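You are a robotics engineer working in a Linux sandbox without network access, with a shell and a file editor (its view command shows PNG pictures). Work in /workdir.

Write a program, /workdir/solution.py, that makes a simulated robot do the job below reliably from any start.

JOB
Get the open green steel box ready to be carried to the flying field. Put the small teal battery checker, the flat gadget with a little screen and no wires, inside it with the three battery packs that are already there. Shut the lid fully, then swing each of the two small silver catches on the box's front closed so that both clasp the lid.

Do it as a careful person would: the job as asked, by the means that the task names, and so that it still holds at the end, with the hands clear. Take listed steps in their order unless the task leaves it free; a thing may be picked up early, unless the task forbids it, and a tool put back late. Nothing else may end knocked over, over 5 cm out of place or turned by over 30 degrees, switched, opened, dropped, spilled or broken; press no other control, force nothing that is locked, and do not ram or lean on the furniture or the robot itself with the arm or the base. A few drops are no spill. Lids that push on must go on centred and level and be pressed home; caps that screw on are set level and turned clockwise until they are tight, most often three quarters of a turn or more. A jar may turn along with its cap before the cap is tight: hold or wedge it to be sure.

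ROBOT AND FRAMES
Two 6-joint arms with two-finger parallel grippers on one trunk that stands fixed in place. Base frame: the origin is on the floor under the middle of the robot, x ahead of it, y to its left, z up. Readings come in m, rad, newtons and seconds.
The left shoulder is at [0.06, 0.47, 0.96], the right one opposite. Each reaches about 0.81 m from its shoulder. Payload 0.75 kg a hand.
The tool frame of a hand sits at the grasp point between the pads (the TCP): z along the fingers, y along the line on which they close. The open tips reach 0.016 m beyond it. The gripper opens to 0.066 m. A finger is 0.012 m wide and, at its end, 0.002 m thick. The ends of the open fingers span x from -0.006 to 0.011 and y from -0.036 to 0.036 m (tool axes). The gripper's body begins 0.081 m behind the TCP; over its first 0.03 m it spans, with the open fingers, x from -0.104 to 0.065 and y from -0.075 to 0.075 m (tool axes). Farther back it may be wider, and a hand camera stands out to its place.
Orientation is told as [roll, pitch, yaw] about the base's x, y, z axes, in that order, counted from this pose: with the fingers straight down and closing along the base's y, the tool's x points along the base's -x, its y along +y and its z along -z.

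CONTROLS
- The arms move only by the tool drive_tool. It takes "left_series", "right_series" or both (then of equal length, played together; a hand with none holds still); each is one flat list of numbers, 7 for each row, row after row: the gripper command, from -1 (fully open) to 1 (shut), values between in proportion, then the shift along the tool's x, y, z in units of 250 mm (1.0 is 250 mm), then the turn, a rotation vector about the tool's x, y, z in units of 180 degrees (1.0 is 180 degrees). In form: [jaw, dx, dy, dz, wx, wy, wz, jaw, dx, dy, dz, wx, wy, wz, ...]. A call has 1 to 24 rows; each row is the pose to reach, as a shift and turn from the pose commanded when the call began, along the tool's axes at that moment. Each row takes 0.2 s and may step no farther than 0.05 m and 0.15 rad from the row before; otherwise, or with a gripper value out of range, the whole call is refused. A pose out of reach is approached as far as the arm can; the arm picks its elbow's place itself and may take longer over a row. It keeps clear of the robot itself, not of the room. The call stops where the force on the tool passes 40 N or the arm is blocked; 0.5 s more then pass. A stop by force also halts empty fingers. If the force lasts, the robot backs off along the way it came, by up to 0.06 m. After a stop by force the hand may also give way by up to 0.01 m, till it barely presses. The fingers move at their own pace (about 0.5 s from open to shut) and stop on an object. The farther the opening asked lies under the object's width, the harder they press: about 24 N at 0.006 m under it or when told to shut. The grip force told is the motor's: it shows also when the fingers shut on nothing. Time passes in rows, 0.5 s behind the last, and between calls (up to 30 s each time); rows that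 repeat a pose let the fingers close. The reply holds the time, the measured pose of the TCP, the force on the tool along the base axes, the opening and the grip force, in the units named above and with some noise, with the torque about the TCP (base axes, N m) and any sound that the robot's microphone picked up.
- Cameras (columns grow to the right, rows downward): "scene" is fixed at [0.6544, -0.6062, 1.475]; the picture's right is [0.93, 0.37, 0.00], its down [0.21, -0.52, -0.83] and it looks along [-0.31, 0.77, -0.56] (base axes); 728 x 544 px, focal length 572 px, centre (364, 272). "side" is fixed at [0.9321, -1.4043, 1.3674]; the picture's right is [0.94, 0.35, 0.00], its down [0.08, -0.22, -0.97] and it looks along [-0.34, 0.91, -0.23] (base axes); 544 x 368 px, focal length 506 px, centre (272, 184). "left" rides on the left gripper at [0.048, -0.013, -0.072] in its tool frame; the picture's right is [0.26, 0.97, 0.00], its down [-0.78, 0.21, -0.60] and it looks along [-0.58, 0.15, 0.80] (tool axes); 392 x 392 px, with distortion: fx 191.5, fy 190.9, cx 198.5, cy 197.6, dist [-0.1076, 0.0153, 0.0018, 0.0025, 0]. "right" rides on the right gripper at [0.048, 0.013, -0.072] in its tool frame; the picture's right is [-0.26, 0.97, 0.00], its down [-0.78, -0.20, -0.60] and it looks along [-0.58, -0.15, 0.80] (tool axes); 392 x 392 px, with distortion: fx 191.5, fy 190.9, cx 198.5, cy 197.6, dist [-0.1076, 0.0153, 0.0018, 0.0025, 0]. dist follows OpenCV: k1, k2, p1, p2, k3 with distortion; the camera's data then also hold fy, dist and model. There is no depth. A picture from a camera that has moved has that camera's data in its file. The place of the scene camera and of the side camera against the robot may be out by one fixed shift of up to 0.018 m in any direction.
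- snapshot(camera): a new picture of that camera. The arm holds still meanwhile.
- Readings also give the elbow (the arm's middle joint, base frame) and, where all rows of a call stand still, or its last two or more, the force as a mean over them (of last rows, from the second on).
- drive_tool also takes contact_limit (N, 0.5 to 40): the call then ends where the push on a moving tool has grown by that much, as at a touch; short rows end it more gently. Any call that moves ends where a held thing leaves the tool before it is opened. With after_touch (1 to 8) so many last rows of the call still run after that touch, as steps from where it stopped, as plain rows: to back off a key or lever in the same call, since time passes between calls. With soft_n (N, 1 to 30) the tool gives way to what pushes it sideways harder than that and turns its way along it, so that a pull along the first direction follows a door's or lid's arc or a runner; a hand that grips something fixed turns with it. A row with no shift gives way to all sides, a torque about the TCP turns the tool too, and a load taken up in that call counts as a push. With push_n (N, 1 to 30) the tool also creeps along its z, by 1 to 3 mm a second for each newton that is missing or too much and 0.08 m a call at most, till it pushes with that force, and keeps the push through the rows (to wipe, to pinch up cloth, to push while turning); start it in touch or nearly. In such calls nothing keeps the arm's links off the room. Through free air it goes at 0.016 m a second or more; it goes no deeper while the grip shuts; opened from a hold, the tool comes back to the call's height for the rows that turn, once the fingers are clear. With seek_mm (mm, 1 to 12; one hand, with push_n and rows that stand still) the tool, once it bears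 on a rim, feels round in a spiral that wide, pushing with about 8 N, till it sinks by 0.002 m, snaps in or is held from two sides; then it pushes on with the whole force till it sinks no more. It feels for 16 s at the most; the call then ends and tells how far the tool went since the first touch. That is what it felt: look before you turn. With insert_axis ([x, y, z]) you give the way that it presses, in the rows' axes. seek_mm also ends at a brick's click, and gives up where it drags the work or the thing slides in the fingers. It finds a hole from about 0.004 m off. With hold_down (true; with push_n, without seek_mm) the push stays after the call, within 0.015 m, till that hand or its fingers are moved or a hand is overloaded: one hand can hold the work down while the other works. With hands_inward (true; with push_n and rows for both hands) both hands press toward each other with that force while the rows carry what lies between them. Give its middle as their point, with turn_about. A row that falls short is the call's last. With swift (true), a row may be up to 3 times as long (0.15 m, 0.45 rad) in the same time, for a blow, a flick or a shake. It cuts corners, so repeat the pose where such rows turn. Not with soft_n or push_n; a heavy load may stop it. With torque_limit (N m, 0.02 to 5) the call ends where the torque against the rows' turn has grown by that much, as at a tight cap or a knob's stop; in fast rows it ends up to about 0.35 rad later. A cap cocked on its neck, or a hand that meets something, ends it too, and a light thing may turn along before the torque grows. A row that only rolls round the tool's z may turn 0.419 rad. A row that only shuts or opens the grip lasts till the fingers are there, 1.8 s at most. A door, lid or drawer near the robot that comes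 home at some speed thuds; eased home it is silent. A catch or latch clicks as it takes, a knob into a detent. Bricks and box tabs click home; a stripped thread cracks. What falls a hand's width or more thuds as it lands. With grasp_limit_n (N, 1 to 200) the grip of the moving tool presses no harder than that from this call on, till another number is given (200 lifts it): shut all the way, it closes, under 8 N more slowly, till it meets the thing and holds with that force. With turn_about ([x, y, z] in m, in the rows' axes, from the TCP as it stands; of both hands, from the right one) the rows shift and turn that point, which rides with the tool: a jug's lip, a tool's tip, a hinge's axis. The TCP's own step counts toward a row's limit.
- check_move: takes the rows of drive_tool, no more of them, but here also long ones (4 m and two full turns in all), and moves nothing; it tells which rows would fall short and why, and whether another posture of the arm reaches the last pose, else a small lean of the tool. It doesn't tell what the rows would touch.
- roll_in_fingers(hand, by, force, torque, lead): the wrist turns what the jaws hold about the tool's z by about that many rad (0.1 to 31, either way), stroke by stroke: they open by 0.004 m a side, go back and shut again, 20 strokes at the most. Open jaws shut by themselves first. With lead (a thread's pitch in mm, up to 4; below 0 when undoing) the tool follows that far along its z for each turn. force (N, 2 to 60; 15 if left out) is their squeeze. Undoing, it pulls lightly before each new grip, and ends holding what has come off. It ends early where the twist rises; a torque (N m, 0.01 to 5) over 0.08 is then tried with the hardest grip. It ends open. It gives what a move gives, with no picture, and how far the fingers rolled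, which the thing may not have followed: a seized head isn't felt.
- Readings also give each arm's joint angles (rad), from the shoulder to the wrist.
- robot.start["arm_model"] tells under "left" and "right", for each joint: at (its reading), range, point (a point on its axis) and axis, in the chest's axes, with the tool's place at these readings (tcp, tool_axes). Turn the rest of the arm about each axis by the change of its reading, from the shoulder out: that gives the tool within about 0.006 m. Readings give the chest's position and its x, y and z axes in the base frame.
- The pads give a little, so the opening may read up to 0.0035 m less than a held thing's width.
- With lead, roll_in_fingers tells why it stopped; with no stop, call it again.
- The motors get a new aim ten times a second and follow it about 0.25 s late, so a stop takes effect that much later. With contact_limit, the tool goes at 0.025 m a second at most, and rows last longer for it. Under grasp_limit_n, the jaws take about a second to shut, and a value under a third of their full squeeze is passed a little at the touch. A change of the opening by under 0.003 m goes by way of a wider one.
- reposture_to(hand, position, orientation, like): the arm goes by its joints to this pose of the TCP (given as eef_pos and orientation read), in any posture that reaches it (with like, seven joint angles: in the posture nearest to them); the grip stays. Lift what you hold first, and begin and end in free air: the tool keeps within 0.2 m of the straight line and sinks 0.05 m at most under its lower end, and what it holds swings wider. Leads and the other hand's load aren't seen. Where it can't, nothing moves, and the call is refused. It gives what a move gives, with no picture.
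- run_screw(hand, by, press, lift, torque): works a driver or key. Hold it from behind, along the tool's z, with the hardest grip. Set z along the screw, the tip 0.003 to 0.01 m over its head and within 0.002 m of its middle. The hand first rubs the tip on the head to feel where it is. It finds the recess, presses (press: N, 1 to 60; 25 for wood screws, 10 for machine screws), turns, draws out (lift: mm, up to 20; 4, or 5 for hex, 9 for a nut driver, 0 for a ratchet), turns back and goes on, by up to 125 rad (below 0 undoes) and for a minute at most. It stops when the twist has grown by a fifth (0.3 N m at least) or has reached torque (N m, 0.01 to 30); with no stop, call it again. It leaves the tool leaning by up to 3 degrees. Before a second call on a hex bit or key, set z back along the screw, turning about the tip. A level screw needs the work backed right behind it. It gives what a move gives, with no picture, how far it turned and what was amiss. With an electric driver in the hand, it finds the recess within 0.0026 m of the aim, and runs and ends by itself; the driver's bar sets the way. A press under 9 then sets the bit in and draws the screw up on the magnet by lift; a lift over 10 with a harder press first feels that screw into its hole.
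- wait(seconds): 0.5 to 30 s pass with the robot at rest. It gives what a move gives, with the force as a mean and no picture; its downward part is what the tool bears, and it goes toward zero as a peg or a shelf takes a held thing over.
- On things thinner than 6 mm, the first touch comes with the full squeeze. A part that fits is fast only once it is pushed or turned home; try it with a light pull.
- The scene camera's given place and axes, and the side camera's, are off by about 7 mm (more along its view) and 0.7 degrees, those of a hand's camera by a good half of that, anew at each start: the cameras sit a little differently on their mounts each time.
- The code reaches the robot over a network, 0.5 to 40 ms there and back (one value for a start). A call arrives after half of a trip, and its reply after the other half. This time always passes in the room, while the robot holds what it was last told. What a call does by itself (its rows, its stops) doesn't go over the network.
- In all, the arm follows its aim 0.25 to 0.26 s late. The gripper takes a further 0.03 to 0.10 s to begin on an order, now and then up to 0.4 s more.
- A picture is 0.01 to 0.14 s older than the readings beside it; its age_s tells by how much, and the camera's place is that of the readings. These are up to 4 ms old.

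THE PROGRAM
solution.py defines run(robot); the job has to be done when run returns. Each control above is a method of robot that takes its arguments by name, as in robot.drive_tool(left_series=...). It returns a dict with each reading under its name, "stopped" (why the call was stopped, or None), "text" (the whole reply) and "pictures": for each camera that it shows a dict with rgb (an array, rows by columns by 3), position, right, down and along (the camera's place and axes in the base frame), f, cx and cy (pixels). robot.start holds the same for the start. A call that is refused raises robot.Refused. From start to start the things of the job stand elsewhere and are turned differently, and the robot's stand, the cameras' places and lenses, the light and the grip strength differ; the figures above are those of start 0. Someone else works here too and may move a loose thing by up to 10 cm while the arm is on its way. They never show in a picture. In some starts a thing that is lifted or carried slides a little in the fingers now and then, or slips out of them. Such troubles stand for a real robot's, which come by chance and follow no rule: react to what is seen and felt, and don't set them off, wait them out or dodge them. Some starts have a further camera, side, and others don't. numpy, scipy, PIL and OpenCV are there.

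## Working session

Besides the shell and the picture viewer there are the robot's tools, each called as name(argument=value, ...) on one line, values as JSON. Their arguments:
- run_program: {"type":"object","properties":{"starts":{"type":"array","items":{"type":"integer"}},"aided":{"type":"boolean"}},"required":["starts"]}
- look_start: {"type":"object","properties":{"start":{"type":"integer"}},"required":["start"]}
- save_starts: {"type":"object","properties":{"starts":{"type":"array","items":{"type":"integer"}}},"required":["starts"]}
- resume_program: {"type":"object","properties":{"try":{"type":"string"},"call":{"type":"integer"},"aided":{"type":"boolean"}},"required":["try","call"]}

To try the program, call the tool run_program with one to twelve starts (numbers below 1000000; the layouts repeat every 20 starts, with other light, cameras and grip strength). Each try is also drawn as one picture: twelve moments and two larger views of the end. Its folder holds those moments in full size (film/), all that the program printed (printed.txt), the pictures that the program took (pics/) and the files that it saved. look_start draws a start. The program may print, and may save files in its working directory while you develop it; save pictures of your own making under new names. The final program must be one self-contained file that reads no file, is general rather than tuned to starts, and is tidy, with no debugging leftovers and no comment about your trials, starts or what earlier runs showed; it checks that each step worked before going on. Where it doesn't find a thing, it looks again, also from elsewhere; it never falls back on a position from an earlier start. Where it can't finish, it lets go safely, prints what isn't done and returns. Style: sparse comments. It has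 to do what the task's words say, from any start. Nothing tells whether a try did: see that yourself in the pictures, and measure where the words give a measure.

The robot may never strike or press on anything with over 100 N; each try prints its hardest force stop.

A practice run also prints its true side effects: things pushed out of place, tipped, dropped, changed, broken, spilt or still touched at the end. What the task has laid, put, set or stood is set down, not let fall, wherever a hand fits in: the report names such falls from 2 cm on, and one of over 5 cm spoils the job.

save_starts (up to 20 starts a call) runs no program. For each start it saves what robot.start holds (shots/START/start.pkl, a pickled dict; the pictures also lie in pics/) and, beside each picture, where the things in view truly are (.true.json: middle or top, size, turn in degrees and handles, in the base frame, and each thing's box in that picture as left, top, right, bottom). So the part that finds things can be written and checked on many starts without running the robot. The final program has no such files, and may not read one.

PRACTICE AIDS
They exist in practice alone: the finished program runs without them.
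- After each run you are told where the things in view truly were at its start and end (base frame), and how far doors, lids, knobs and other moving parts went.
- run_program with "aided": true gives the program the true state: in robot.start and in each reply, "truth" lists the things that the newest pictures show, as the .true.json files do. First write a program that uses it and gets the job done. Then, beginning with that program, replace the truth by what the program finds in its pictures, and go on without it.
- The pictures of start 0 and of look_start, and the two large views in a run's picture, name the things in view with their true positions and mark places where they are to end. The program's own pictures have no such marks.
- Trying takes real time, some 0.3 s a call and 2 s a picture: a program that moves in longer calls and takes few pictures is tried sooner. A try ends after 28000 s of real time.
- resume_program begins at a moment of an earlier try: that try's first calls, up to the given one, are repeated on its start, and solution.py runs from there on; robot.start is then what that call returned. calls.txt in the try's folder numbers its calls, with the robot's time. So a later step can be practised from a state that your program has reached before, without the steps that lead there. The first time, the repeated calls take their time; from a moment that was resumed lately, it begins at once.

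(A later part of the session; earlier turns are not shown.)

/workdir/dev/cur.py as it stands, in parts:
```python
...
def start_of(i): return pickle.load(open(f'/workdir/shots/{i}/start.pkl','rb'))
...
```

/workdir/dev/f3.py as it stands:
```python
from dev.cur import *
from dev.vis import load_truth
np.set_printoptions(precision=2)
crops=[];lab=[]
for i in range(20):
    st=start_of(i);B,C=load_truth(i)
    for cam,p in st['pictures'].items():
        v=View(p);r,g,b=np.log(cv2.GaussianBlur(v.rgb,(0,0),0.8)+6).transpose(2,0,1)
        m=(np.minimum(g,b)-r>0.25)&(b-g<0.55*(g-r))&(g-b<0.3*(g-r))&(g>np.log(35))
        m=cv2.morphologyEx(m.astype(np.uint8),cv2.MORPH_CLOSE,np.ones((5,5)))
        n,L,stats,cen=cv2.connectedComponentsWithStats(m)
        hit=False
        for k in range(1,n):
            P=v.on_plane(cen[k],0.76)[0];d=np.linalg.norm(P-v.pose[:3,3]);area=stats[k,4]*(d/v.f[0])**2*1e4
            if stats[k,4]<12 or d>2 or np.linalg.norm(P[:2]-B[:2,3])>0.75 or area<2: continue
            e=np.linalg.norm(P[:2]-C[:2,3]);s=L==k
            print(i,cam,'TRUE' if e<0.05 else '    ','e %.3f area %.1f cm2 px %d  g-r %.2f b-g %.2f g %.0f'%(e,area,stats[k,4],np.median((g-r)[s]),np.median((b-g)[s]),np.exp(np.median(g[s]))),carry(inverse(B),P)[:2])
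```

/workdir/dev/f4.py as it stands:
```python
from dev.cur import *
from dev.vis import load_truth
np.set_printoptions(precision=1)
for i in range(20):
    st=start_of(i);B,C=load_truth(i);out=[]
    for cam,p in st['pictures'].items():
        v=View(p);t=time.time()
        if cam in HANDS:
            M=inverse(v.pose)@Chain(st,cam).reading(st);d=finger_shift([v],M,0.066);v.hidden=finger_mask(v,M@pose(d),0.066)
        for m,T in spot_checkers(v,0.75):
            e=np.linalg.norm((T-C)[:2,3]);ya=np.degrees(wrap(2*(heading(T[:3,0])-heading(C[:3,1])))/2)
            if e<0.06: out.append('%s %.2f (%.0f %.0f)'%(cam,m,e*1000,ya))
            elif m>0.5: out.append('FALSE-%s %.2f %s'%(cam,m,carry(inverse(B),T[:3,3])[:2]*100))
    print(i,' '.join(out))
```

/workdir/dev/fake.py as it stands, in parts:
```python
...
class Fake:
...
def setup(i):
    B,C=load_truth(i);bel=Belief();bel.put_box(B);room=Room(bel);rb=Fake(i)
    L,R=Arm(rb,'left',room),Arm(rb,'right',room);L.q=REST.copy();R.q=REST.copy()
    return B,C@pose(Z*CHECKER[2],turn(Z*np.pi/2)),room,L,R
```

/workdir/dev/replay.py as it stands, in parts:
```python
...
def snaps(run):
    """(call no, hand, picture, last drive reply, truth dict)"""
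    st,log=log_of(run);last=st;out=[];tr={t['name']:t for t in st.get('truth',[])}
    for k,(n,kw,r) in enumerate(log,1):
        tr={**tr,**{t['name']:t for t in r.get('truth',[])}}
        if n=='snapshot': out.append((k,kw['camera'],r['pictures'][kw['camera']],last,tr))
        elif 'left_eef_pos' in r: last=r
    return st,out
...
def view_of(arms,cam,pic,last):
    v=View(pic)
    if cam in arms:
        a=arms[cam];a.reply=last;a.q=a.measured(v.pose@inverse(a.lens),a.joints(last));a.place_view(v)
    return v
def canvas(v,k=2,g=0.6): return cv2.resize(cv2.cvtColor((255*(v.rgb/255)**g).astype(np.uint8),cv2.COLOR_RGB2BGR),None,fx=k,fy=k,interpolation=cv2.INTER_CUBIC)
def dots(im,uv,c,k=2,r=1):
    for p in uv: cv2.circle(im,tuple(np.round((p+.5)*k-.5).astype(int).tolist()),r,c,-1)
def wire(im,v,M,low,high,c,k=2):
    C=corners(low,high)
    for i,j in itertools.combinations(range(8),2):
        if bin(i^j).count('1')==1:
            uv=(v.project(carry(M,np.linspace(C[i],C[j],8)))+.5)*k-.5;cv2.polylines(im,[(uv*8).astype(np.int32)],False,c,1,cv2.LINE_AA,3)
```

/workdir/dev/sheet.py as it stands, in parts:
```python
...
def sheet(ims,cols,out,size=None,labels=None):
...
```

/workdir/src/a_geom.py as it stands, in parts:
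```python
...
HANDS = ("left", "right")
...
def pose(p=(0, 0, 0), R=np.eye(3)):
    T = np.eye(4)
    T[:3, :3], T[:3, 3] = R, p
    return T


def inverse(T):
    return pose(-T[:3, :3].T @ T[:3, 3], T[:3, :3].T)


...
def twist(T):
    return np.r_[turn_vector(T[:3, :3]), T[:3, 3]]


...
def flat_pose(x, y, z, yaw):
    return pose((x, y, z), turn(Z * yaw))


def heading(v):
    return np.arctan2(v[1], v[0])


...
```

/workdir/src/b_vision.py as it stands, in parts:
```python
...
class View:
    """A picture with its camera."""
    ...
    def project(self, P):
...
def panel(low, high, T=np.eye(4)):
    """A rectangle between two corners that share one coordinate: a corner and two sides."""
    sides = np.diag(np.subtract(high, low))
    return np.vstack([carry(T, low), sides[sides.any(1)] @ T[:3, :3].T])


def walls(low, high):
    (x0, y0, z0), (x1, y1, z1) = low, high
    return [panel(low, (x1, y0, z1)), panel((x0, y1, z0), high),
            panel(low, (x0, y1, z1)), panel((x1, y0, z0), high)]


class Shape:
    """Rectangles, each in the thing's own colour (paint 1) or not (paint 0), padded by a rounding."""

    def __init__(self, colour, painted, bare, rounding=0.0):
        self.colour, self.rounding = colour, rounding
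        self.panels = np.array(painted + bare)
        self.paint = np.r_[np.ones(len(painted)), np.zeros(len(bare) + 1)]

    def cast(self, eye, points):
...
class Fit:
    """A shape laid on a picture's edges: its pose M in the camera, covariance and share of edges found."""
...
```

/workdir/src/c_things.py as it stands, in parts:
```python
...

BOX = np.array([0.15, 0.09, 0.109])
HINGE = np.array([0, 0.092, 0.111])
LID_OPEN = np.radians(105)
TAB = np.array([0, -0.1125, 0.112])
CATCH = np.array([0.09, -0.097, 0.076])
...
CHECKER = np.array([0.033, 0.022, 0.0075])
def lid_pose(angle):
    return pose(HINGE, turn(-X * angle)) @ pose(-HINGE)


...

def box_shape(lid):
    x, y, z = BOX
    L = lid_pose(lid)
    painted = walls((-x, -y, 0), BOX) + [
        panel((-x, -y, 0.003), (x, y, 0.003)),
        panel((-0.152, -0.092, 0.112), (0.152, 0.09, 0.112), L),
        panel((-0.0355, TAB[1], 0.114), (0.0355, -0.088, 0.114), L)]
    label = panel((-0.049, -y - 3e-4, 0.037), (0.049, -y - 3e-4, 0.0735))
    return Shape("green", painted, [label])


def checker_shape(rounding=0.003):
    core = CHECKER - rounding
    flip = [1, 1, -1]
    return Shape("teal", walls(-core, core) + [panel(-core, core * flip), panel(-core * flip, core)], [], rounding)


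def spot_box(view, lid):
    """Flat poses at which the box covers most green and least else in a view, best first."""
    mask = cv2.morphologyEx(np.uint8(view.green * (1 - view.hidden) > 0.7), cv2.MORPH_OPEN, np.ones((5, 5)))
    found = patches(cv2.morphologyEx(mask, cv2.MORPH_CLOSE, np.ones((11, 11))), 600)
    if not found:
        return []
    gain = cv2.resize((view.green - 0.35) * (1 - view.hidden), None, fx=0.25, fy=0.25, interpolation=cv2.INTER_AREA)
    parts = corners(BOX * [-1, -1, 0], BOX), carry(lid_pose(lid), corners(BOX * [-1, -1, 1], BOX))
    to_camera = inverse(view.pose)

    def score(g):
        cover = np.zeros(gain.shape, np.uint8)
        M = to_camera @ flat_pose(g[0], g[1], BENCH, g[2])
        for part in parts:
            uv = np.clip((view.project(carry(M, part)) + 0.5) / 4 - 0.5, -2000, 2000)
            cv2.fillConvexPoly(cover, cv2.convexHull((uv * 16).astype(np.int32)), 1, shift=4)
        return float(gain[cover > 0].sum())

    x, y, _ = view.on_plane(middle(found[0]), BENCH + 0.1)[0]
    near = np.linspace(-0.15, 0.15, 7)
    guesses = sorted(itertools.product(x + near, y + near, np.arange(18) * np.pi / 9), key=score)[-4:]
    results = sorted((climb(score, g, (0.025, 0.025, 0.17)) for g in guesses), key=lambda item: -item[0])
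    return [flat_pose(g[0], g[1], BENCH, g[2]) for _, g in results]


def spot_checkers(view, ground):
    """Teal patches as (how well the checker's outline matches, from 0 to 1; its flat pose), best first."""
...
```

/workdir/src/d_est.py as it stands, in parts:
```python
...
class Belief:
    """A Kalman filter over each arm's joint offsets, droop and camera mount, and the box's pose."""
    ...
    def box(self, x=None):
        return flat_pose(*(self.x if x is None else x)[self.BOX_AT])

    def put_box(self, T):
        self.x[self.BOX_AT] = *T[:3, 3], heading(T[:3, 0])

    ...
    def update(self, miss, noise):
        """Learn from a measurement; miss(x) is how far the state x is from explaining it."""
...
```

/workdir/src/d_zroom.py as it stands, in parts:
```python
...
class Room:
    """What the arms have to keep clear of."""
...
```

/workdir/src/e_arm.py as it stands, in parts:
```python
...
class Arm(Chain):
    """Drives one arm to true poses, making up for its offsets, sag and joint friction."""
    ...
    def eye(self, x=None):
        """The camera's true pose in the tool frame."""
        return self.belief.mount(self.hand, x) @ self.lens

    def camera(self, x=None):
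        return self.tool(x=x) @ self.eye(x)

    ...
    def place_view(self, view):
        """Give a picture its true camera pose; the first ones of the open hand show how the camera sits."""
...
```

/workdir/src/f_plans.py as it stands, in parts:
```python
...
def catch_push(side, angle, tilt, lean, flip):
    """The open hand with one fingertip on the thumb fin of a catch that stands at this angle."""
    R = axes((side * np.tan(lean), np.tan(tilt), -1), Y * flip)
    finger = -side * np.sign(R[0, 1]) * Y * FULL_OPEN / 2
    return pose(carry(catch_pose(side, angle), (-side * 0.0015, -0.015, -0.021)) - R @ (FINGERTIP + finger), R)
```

View /workdir/v/s2.png

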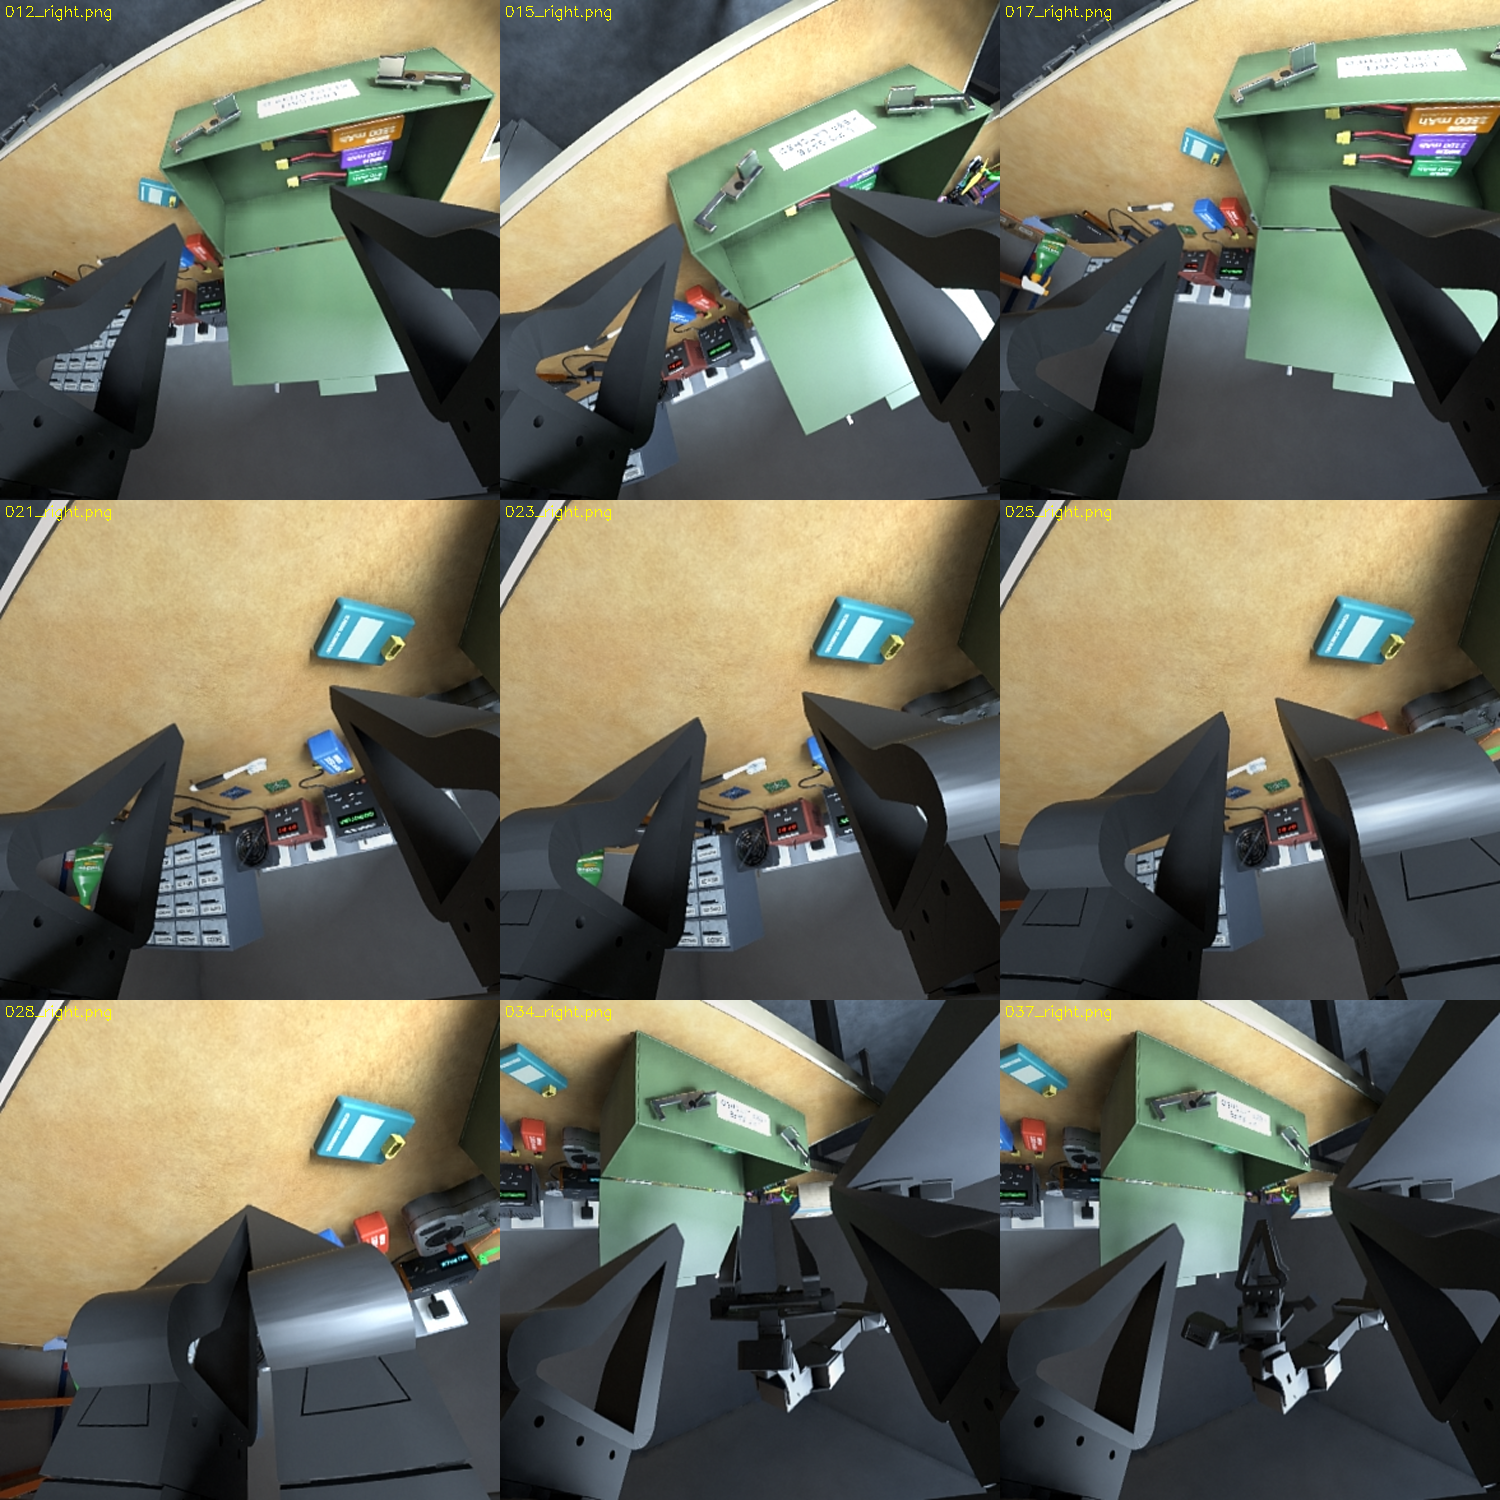

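```bash
cd /workdir; python3 - <<'E'
import re
s=open('src/c_things.py').read()
s=s.replace("BOX = np.array([0.15, 0.09, 0.109])","BOX = np.array([0.15, 0.0903, 0.109])")
s=s.replace("TAB = np.array([0, -0.1125, 0.112])","TAB = np.array([0, -0.112, 0.112])")
old=s[s.index("def box_shape"):s.index("def checker_shape")]
new='''def box_shape(lid):
    x, y, z = BOX
    L, low, high = lid_pose(lid), (-0.151, -0.0912, 0.1103), (0.151, 0.0889, 0.116)
    lid_faces = [carry_panel(L, p) for p in faces(low, high)]
    tab = panel((-0.0353, -0.1113, 0.1135), (0.0353, -0.09, 0.1135), L)
    floor = panel((-x, -y, 0.003), (x, y, 0.003))
    label = panel((-0.049, -y - 3e-4, 0.0384), (0.049, -y - 3e-4, 0.0745))
    return Shape("green", walls((-x, -y, 0), BOX) + lid_faces + [tab, floor], [label])


'''
print(old)
E
grep -n "def " dev/f3.py dev/f4.py dev/r3.py | head; cat dev/r3.py | head -60; ls runs/003_start0/pics | head -50
```

```text
def box_shape(lid):
    x, y, z = BOX
    L = lid_pose(lid)
    painted = walls((-x, -y, 0), BOX) + [
        panel((-x, -y, 0.003), (x, y, 0.003)),
        panel((-0.152, -0.092, 0.112), (0.152, 0.09, 0.112), L),
        panel((-0.0355, TAB[1], 0.114), (0.0355, -0.088, 0.114), L)]
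    label = panel((-0.049, -y - 3e-4, 0.037), (0.049, -y - 3e-4, 0.0735))
    return Shape("green", painted, [label])



dev/r3.py:3:def shape(d,lid):
dev/r3.py:30:        def local(sh,P):
dev/r3.py:39:    def res(x,split=False):
from dev.replay import *
D=dict(x=150,y=90,z=109,lx=49,l0=37,l1=73.5,Lx=151,Lf=91.5,Lb=90,z0=110.5,z1=113.5,tx=35.5,tf=112.5,t0=111.5,t1=114,open=105)
def shape(d,lid):
    d={k:v/1000 for k,v in d.items()};L=lid_pose(lid and np.radians(d['open']*1000));x,y,z=d['x'],d['y'],d['z']
    p=walls((-x,-y,0),(x,y,z))+[panel((-x,-y,.003),(x,y,.003))]
    for lo,hi in(((-d['Lx'],-d['Lf'],d['z0']),(d['Lx'],d['Lb'],d['z1'])),((-d['tx'],-d['tf'],d['t0']),(d['tx'],-0.09,d['t1']))):
        p+=[panel(lo,(hi[0],hi[1],lo[2]),L),panel((lo[0],lo[1],hi[2]),hi,L)]+[np.vstack([carry(L,w[0]),w[1:]@L[:3,:3].T]) for w in walls(lo,hi)]
    return Shape('green',p,[panel((-d['lx'],-y-3e-4,d['l0']),(d['lx'],-y-3e-4,d['l1']))])
V=[]
for run,keep in(('005',(3,5,7,10,12,14,28)),('006',(4,7,10,29,31,34,38,40,57,81))):
    st,S=snaps(run);bel,room,arms=rig(st);b=[t for t in st['truth'] if t['name']=='battery safety box'][0];bel.put_box(flat_pose(*b['centre'][:2],0.75,np.radians(b['yaw'])))
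    for k,cam,pic,last,tr in S:
        if k not in keep: continue
        lid=np.radians(tr['safety box lid']['now']);lid=0 if lid<.1 else LID_OPEN;v=view_of(arms,cam,pic,last);arm=arms[cam]
        f=Fit(v,box_shape(lid),inverse(v.pose)@bel.box(),np.diag([0.08]*3+[0.03]*3)**2,0.1)
        bel.update(lambda x:twist(inverse(f.M)@inverse(arm.camera(x))@bel.box(x)),f.cov+np.diag([0.003]*3+[0.0007]*3)**2)
        V.append([v,lid,f.M,(run,k)])
from scipy.optimize import least_squares
keys=list(D)
for it in range(4):
    # associate
    A=[]
    for e in V:
        v,lid,M,tag=e;sh=shape(D,lid);P,uv,n,ch=sh.edges(v,M);k=v.shows(uv,5)&(ch!=0);P,uv,n,ch=P[k],uv[k],n[k],ch[k]
        off=np.arange(-5,5.01,.5);pr=uv[:,None]+n[:,None]*off[None,:,None];col,tone=sample(v.green,pr),sample(v.tone,pr)
        step=np.maximum((col[:,8:]-col[:,:-8])*ch[:,None],0);sl=np.linalg.norm(tone[:,5:-3]-tone[:,3:-5],axis=2)
        fo,h=peak_offsets(sl*np.minimum(step*3,1)/.12,off[4:-4],3);g=h>1.5
        P,T,n=P[g],(uv+n*fo[:,None])[g],n[g]
        # derivative of each point by each dimension through the panel it lies on
        def local(sh,P):
            c=sh.panels[:,0];u=sh.panels[:,1];w=sh.panels[:,2];d=P[:,None]-c
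            a=np.clip((d*u).sum(2)/(u*u).sum(1),0,1);b=np.clip((d*w).sum(2)/(w*w).sum(1),0,1)
            e=np.linalg.norm(d-a[...,None]*u-b[...,None]*w,axis=2)+1e-3*np.minimum(np.minimum(a,1-a),np.minimum(b,1-b));i=e.argmin(1);r=np.arange(len(P));return i,a[r,i],b[r,i]
        i,a,b=local(sh,P);J=[]
        for key in keys:
            s2=shape({**D,key:D[key]+.01},lid).panels[i];J.append((s2[:,0]+a[:,None]*s2[:,1]+b[:,None]*s2[:,2]-P)/.01)
        A.append((P,T,n,np.array(J)))
    W=np.array([20 if k in('x','y') else 0.5 for k in keys])
    def res(x,split=False):
        out=[x[:len(keys)]*W]
        for j,((v,lid,M,_),(P,T,n,J)) in enumerate(zip(V,A)):
            Q=P+np.tensordot(x[:len(keys)],J,1);out.append(((v.project(carry(M@twist_pose(x[len(keys)+6*j:][:6]/1000),Q))-T)*n).sum(1))
        return out if split else np.concatenate(out)
    x=least_squares(res,np.zeros(len(keys)+6*len(V)),loss='soft_l1',f_scale=0.3,max_nfev=12).x
    for k,key in enumerate(keys): D[key]+=x[k]
    for j,e in enumerate(V): e[2]=e[2]@twist_pose(x[len(keys)+6*j:][:6]/1000)
    print({k:round(float(v),1) for k,v in D.items()},[round(float(np.median(np.abs(r))),2) for r in res(x,1)[1:]])
000_left.json
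000_left.png
000_right.json
000_right.png
000_scene.json
000_scene.png
000_side.json
000_side.png
001_left.json
001_left.png
006_left.json
006_left.png
007_scene.json
007_scene.png
010_left.json
010_left.png
011_scene.json
011_scene.png
014_left.json
014_left.png
015_scene.json
015_scene.png
017_left.json
017_left.png
022_right.json
022_right.png
023_scene.json
023_scene.png
026_right.json
026_right.png
027_scene.json
027_scene.png
```

```bash
cd /workdir; python3 - <<'E'
s=open('src/b_vision.py').read()
old=s[s.index("def walls"):s.index("class Shape")]
new='''def faces(low, high, T=np.eye(4)):
    """A block's four walls, its bottom and its top."""
    (x0, y0, z0), (x1, y1, z1) = low, high
    return [panel(a, b, T) for a, b in ((low, (x1, y0, z1)), ((x0, y1, z0), high), (low, (x0, y1, z1)),
                                        ((x1, y0, z0), high), (low, (x1, y1, z0)), ((x0, y0, z1), high))]


'''
s=s.replace(old,new);open('src/b_vision.py','w').write(s)
s=open('src/c_things.py').read()
s=s.replace("BOX = np.array([0.15, 0.09, 0.109])","BOX = np.array([0.15, 0.0903, 0.109])")
s=s.replace("TAB = np.array([0, -0.1125, 0.112])","TAB = np.array([0, -0.112, 0.112])")
old=s[s.index("def box_shape"):s.index("def spot_box")]
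new='''def box_shape(lid):
    x, y, z = BOX
    L = lid_pose(lid)
    painted = faces((-x, -y, 0), BOX)[:4] + faces((-0.151, -0.0912, 0.1103), (0.151, 0.0889, 0.116), L) + [
        panel((-x, -y, 0.003), (x, y, 0.003)), panel((-0.0353, -0.1113, 0.1135), (0.0353, -0.0912, 0.1135), L)]
    label = panel((-0.049, -y - 3e-4, 0.0384), (0.049, -y - 3e-4, 0.0745))
    return Shape("green", painted, [label])


def checker_shape(rounding=0.003):
    return Shape("teal", faces(rounding - CHECKER, CHECKER - rounding), [], rounding)


'''
s=s.replace(old,new);open('src/c_things.py','w').write(s)
s=open('src/f_plans.py').read()
s=s.replace("(-side * 0.0015, -0.015, -0.021)","(-side * 0.0015, -0.011, -0.019)");open('src/f_plans.py','w').write(s)
E
cat > dev/c1.py <<'E'
from dev.replay import *
st,S=snaps('005');bel,room,arms=rig(st);b=[t for t in st['truth'] if t['name']=='battery safety box'][0];bel.put_box(flat_pose(*b['centre'][:2],0.75,np.radians(b['yaw'])))
ims=[]
for k,cam,pic,last,tr in S:
    if cam not in arms or k>23: continue
    v=view_of(arms,cam,pic,last);arm=arms[cam]
    if k<15:
        f=Fit(v,box_shape(LID_OPEN),inverse(v.pose)@bel.box(),np.diag([0.08]*3+[0.03]*3)**2,0.1)
        print(k,f.share,f.count)
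        bel.update(lambda x:twist(inverse(f.M)@inverse(arm.camera(x))@bel.box(x)),f.cov+np.diag([0.003]*3+[0.0007]*3)**2)
        v.pose=arm.camera()
    r=spot_checkers(v,0.75)
    if not r: continue
    m,C=r[0]
    f=Fit(v,checker_shape(),inverse(v.pose)@C,np.diag([0.03,.03,.3,.02,.02,.004])**2,0,reaches=(6,4,3,3,2.5,2.5))
    C2=v.pose@f.M
    print(k,cam,round(m,2),C[:3,3]*1000,np.degrees(heading(C[:3,0])),'fit',C2[:3,3]*1000,np.degrees(twist(C2)[:3]),f.share,f.count,np.sqrt(np.diag(f.cov))*1000)
    if f.count:
        K=6;im=canvas(v,K,0.8);wire(im,v,f.M,-CHECKER,CHECKER,(0,0,255),K);dots(im,f.pixels[f.good],(0,255,255),K,2)
        c=(v.project(f.M[:3,3])*K).astype(int);im=cv2.copyMakeBorder(im,300,300,300,300,0);ims.append(im[c[1]:c[1]+600,c[0]:c[0]+600])
sheet(ims[:6],3,'v/s.png')
E
python3 -m dev.c1
```

```text
3 0.8405797101449275 348
3 left 0.17 [663.1 -89.6 757.5] 163.22957795130824 fit [659.8 -86.9 757.3] [ -0.0   0.0 166.7] 0.3333333333333333 5 [ 30.0  30.0 242.2   6.8   6.8   3.9]
5 0.9205955334987593 371
5 left 0.62 [616.0 773.9 757.5] 148.90563307303765 fit [617.4 774.8 757.3] [  0.1   0.2 146.7] 0.85 17 [ 29.8  29.7 134.8   2.4  13.8   3.3]
7 0.8348017621145375 379
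7 left 0.27 [616.2 778.9 757.5] 67.5 fit [615.8 777.5 757.3] [-0.0 -0.0 68.9] 0.2857142857142857 4 [ 29.9  29.9 264.2  12.0   8.1   3.5]
10 0.86810551558753 362
10 right 0.75 [631.0 -67.8 757.5] 91.43239448782705 fit [631.6 -68.3 756.4] [ 0.4  0.3 92.1] 0.7096774193548387 22 [28.5 29.1 59.5  1.1  3.8  3.5]
12 0.8899521531100478 372
14 0.9171597633136095 310
14 right 0.84 [630.9 -70.4 757.5] 91.43239448782705 fit [631.4 -70.6 756.9] [ 0.4  0.3 89.8] 0.875 28 [28.7 28.7 50.2  0.9  3.6  3.5]
17 right 0.95 [633.7 -66.5 757.5] 90.0 fit [634.7 -66.0 755.6] [ 0.2  0.2 89.9] 0.9 54 [23.1 20.6 15.2  1.1  0.7  1.4]
19 right 0.95 [634.3 -66.6 757.5] 90.0 fit [634.8 -66.4 755.8] [ 0.2  0.3 89.9] 0.8666666666666667 52 [23.4 21.0 15.3  1.1  0.7  1.4]
21 right 0.95 [633.9 -66.8 757.5] 90.0 fit [635.0 -66.3 755.6] [ 0.3  0.4 90.1] 0.9 54 [23.3 21.0 15.2  1.1  0.7  1.4]
23 right 0.95 [633.9 -66.6 757.5] 90.0 fit [634.8 -66.2 755.7] [ 0.2  0.2 90.1] 0.8666666666666667 52 [23.2 20.5 15.1  1.1  0.7  1.4]
```

View /workdir/v/s.png

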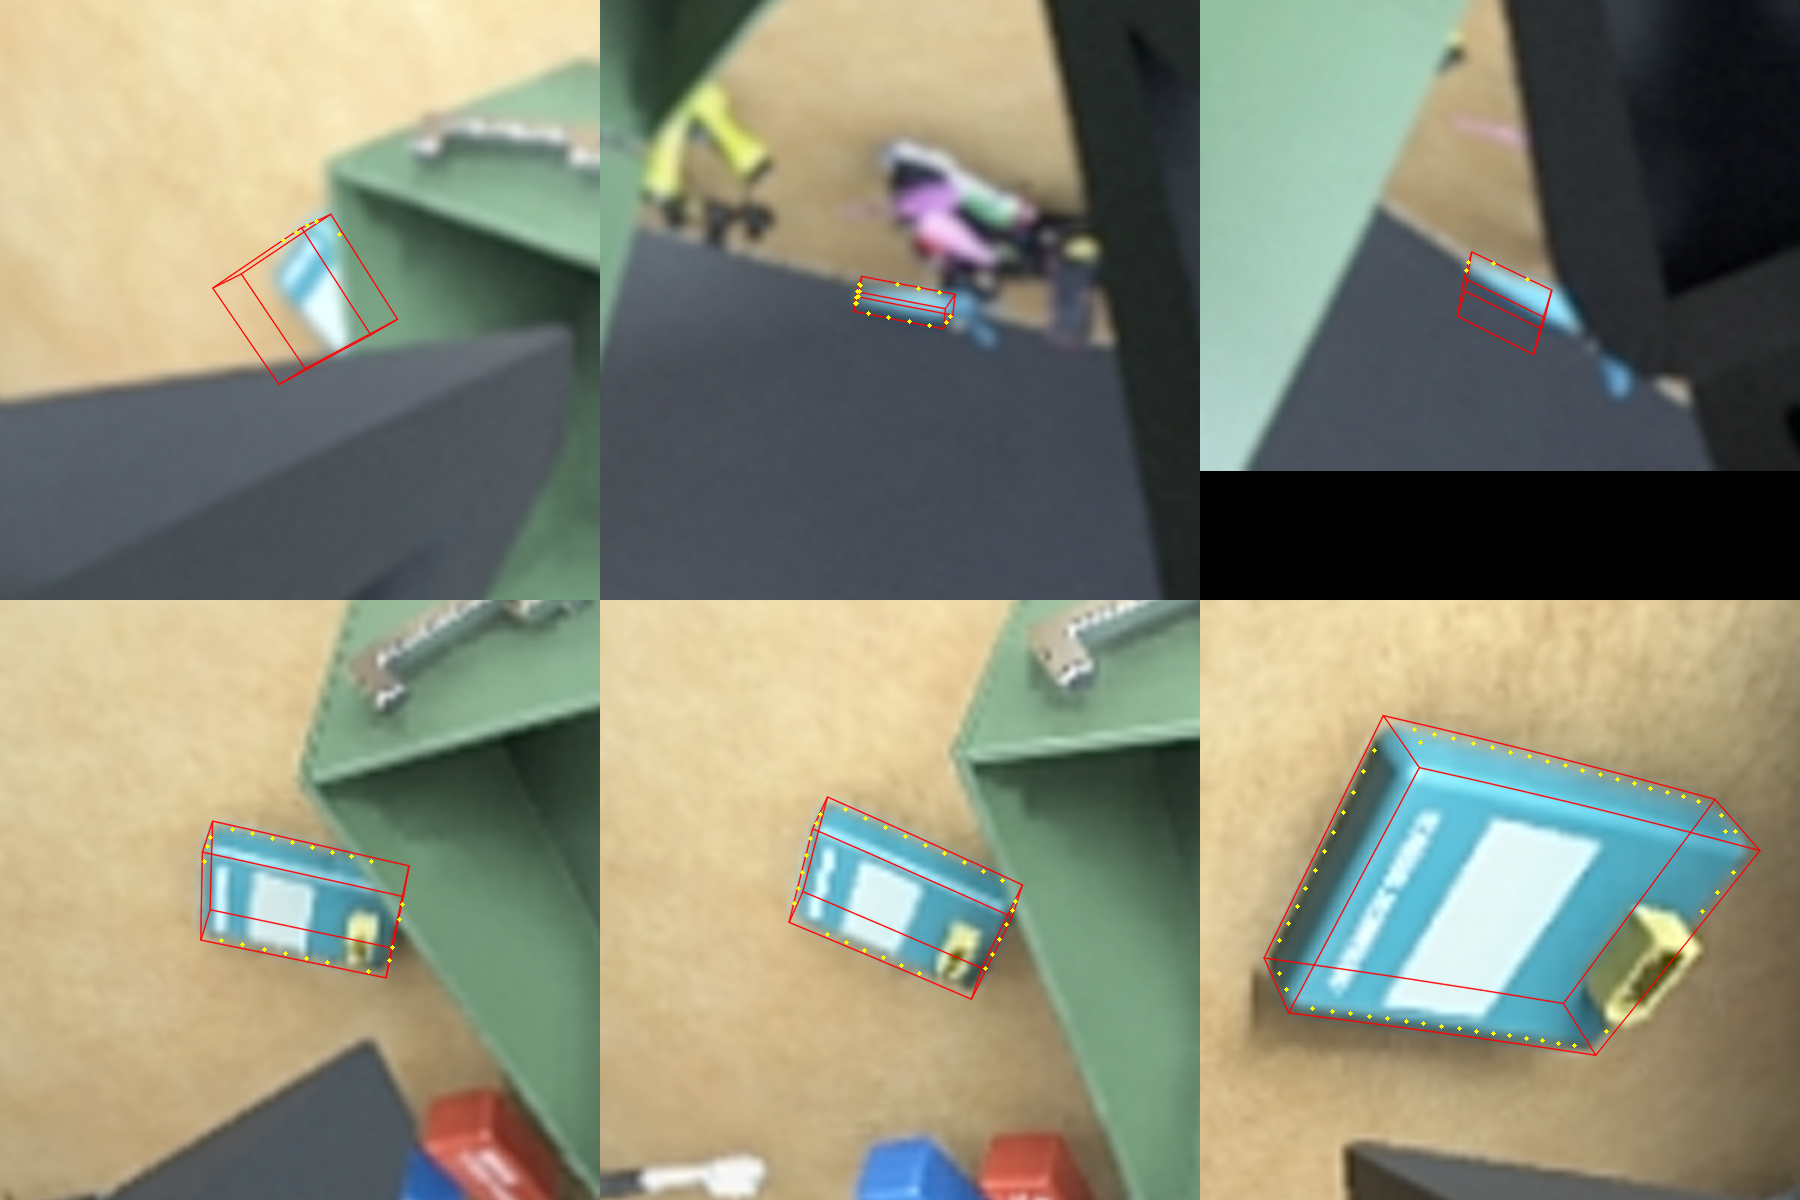

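```bash
cd /workdir; cat > dev/c2.py <<'E'
from dev.fake import *
for i in range(20):
    B,C,room,L,R=setup(i);st=start_of(i);t=time.time();out=[]
    for name,p in st['pictures'].items():
        v=View(p)
        if name in HANDS:
            a=Arm(Fake(i),name,Room(Belief()));a.place_view(v)
        fits=[Fit(v,box_shape(LID_OPEN),inverse(v.pose)@G,np.diag([.015,.015,.1,.03,.03,.02])**2) for G in spot_box(v,LID_OPEN)]
        if not fits: out.append(name+' -');continue
        f=max(fits,key=lambda f:f.count);e=twist(inverse(B)@v.pose@f.M)
        out.append('%s %.2f %3d (%3.0f %3.0f %3.0f|%3.0f)'%(name,f.share,f.count,*(e[3:]*1000),np.degrees(e[2])))
    print(i,'  '.join(out),'%.1fs'%(time.time()-t))
E
python3 -m dev.c2
```

```text
0 scene 0.85 481 (  6   3  -1|  1)  right 0.92 200 ( 18   4  -8|  1)  left 0.75 348 ( -7 -21   2| -1)  side 0.83 255 ( 10  15   9|  0) 1.7s
1 scene 0.62 352 (  7  -8  -2|  0)  right 0.84 265 (-10  15  -0| -2)  left -  side 0.82 274 ( -0  13  -7|  0) 1.3s
2 scene 0.87 263 ( -4  -8 -16|  0)  right -  left 0.71 237 ( 13  30   2| -0)  side 0.89 321 ( -6 -15   4|  1) 1.2s
3 scene 0.88 482 (  9  -6 -14| -1)  right 0.52  14 (  9 -78   0| 19)  left 0.73 233 ( 21  10   7|  7)  side 0.83 212 (  7  -6  -7|  0) 1.5s
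4 scene 0.89 264 ( 11  23 -21| -1)  right -  left 0.64 197 ( -4  11  -2|  0)  side 0.88 339 ( -8   7  11|  0) 1.2s
5 scene 0.76 326 (-15 -10  -8|  1)  right -  left 0.54 178 ( 15   4   2|  1)  side 0.87 306 ( -1  -1   4|  0) 1.3s
6 scene 0.86 585 (-12 -13  -2|  0)  right 0.93 190 ( 27 -21 -14| -1)  left 0.76 255 (  4 -12  -1| -1)  side 0.86 371 ( -0  -3   2| -0) 1.5s
7 scene 0.88 437 ( 11  21  11| -1)  right -  left 0.83 312 ( -8 -22  -6|  1)  side 0.90 188 ( -8  12 -16| -1) 1.3s
8 scene 0.93 353 ( 13  13  -1|  0)  right 0.79 275 (  8   1  -9| -0)  left 0.78 239 (  1 -16  -7|  2)  side 0.86 365 ( 14   8  -3| -1) 1.5s
9 scene 0.82 245 (-11 -19 -22|  1)  right -  left 0.76 291 (-27  10  -7|  1)  side 0.84 195 (-20  -6  -1| -0) 1.4s
10 scene 0.70 272 ( -2  -1 -20| -0)  right 0.70 223 ( 25  38   5| -4)  left 0.79 252 ( -4  16   8|  1)  side 0.91 385 ( 11   0  -5| -0) 1.6s
11 scene 0.91 350 (  2  41   5|  1)  right 0.47  71 ( 16  42   1| 93)  left -  side 0.64 276 (  2  14   3| -0) 1.4s
12 scene 0.86 255 (-11  -2 -23|  0)  right 0.79 260 ( -3 -13  -1| -4)  left 0.79 246 (  9  23  12| -1)  side 0.92 224 ( -7  -1  -5| -1) 1.5s
13 scene 0.84 328 ( -0  -9 -22|  0)  right -  left 0.82 318 (  7 -12  -2| -1)  side 0.88 311 (-11 -14  -6|  1) 1.4s
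14 scene 0.87 608 ( -8   9  -8|  1)  right -  left 0.72 287 (  7 -18   1| -3)  side 0.91 370 ( -4   3  -9|  0) 1.3s
15 scene 0.87 303 ( -9  -8   9| -0)  right 0.68 191 ( 32   8   4|  1)  left 0.78 262 ( -8  -2  -3| -3)  side 0.91 224 (  2   3  -2| -0) 1.7s
16 scene 0.88 633 ( 15   2   5| -0)  right 0.90 226 ( 11   5  -1| -2)  left 0.67 265 ( 15 -16   4| -5)  side 0.84 354 ( -4   3   4|  0) 1.7s
17 scene 0.80 403 ( -3   5  -1| -0)  right 0.84 201 ( 17  -9   0| -2)  left 0.69 277 (-14 -21  -1| -3)  side 0.68 267 ( 23  -1   8|  0) 1.5s
18 scene 0.82 404 (-18  -3 -12|  1)  right 0.87 238 (-11   4   3|  1)  left 0.83 269 (  5   1  -1|  1)  side 0.92 207 ( -8  -4  -5|  1) 1.7s
19 scene 0.81 391 ( -8   9 -16| -2)  right -  left 0.77 338 ( 11  12  -3|  1)  side 0.88 479 ( -1 -12  -0| -0) 1.3s
```

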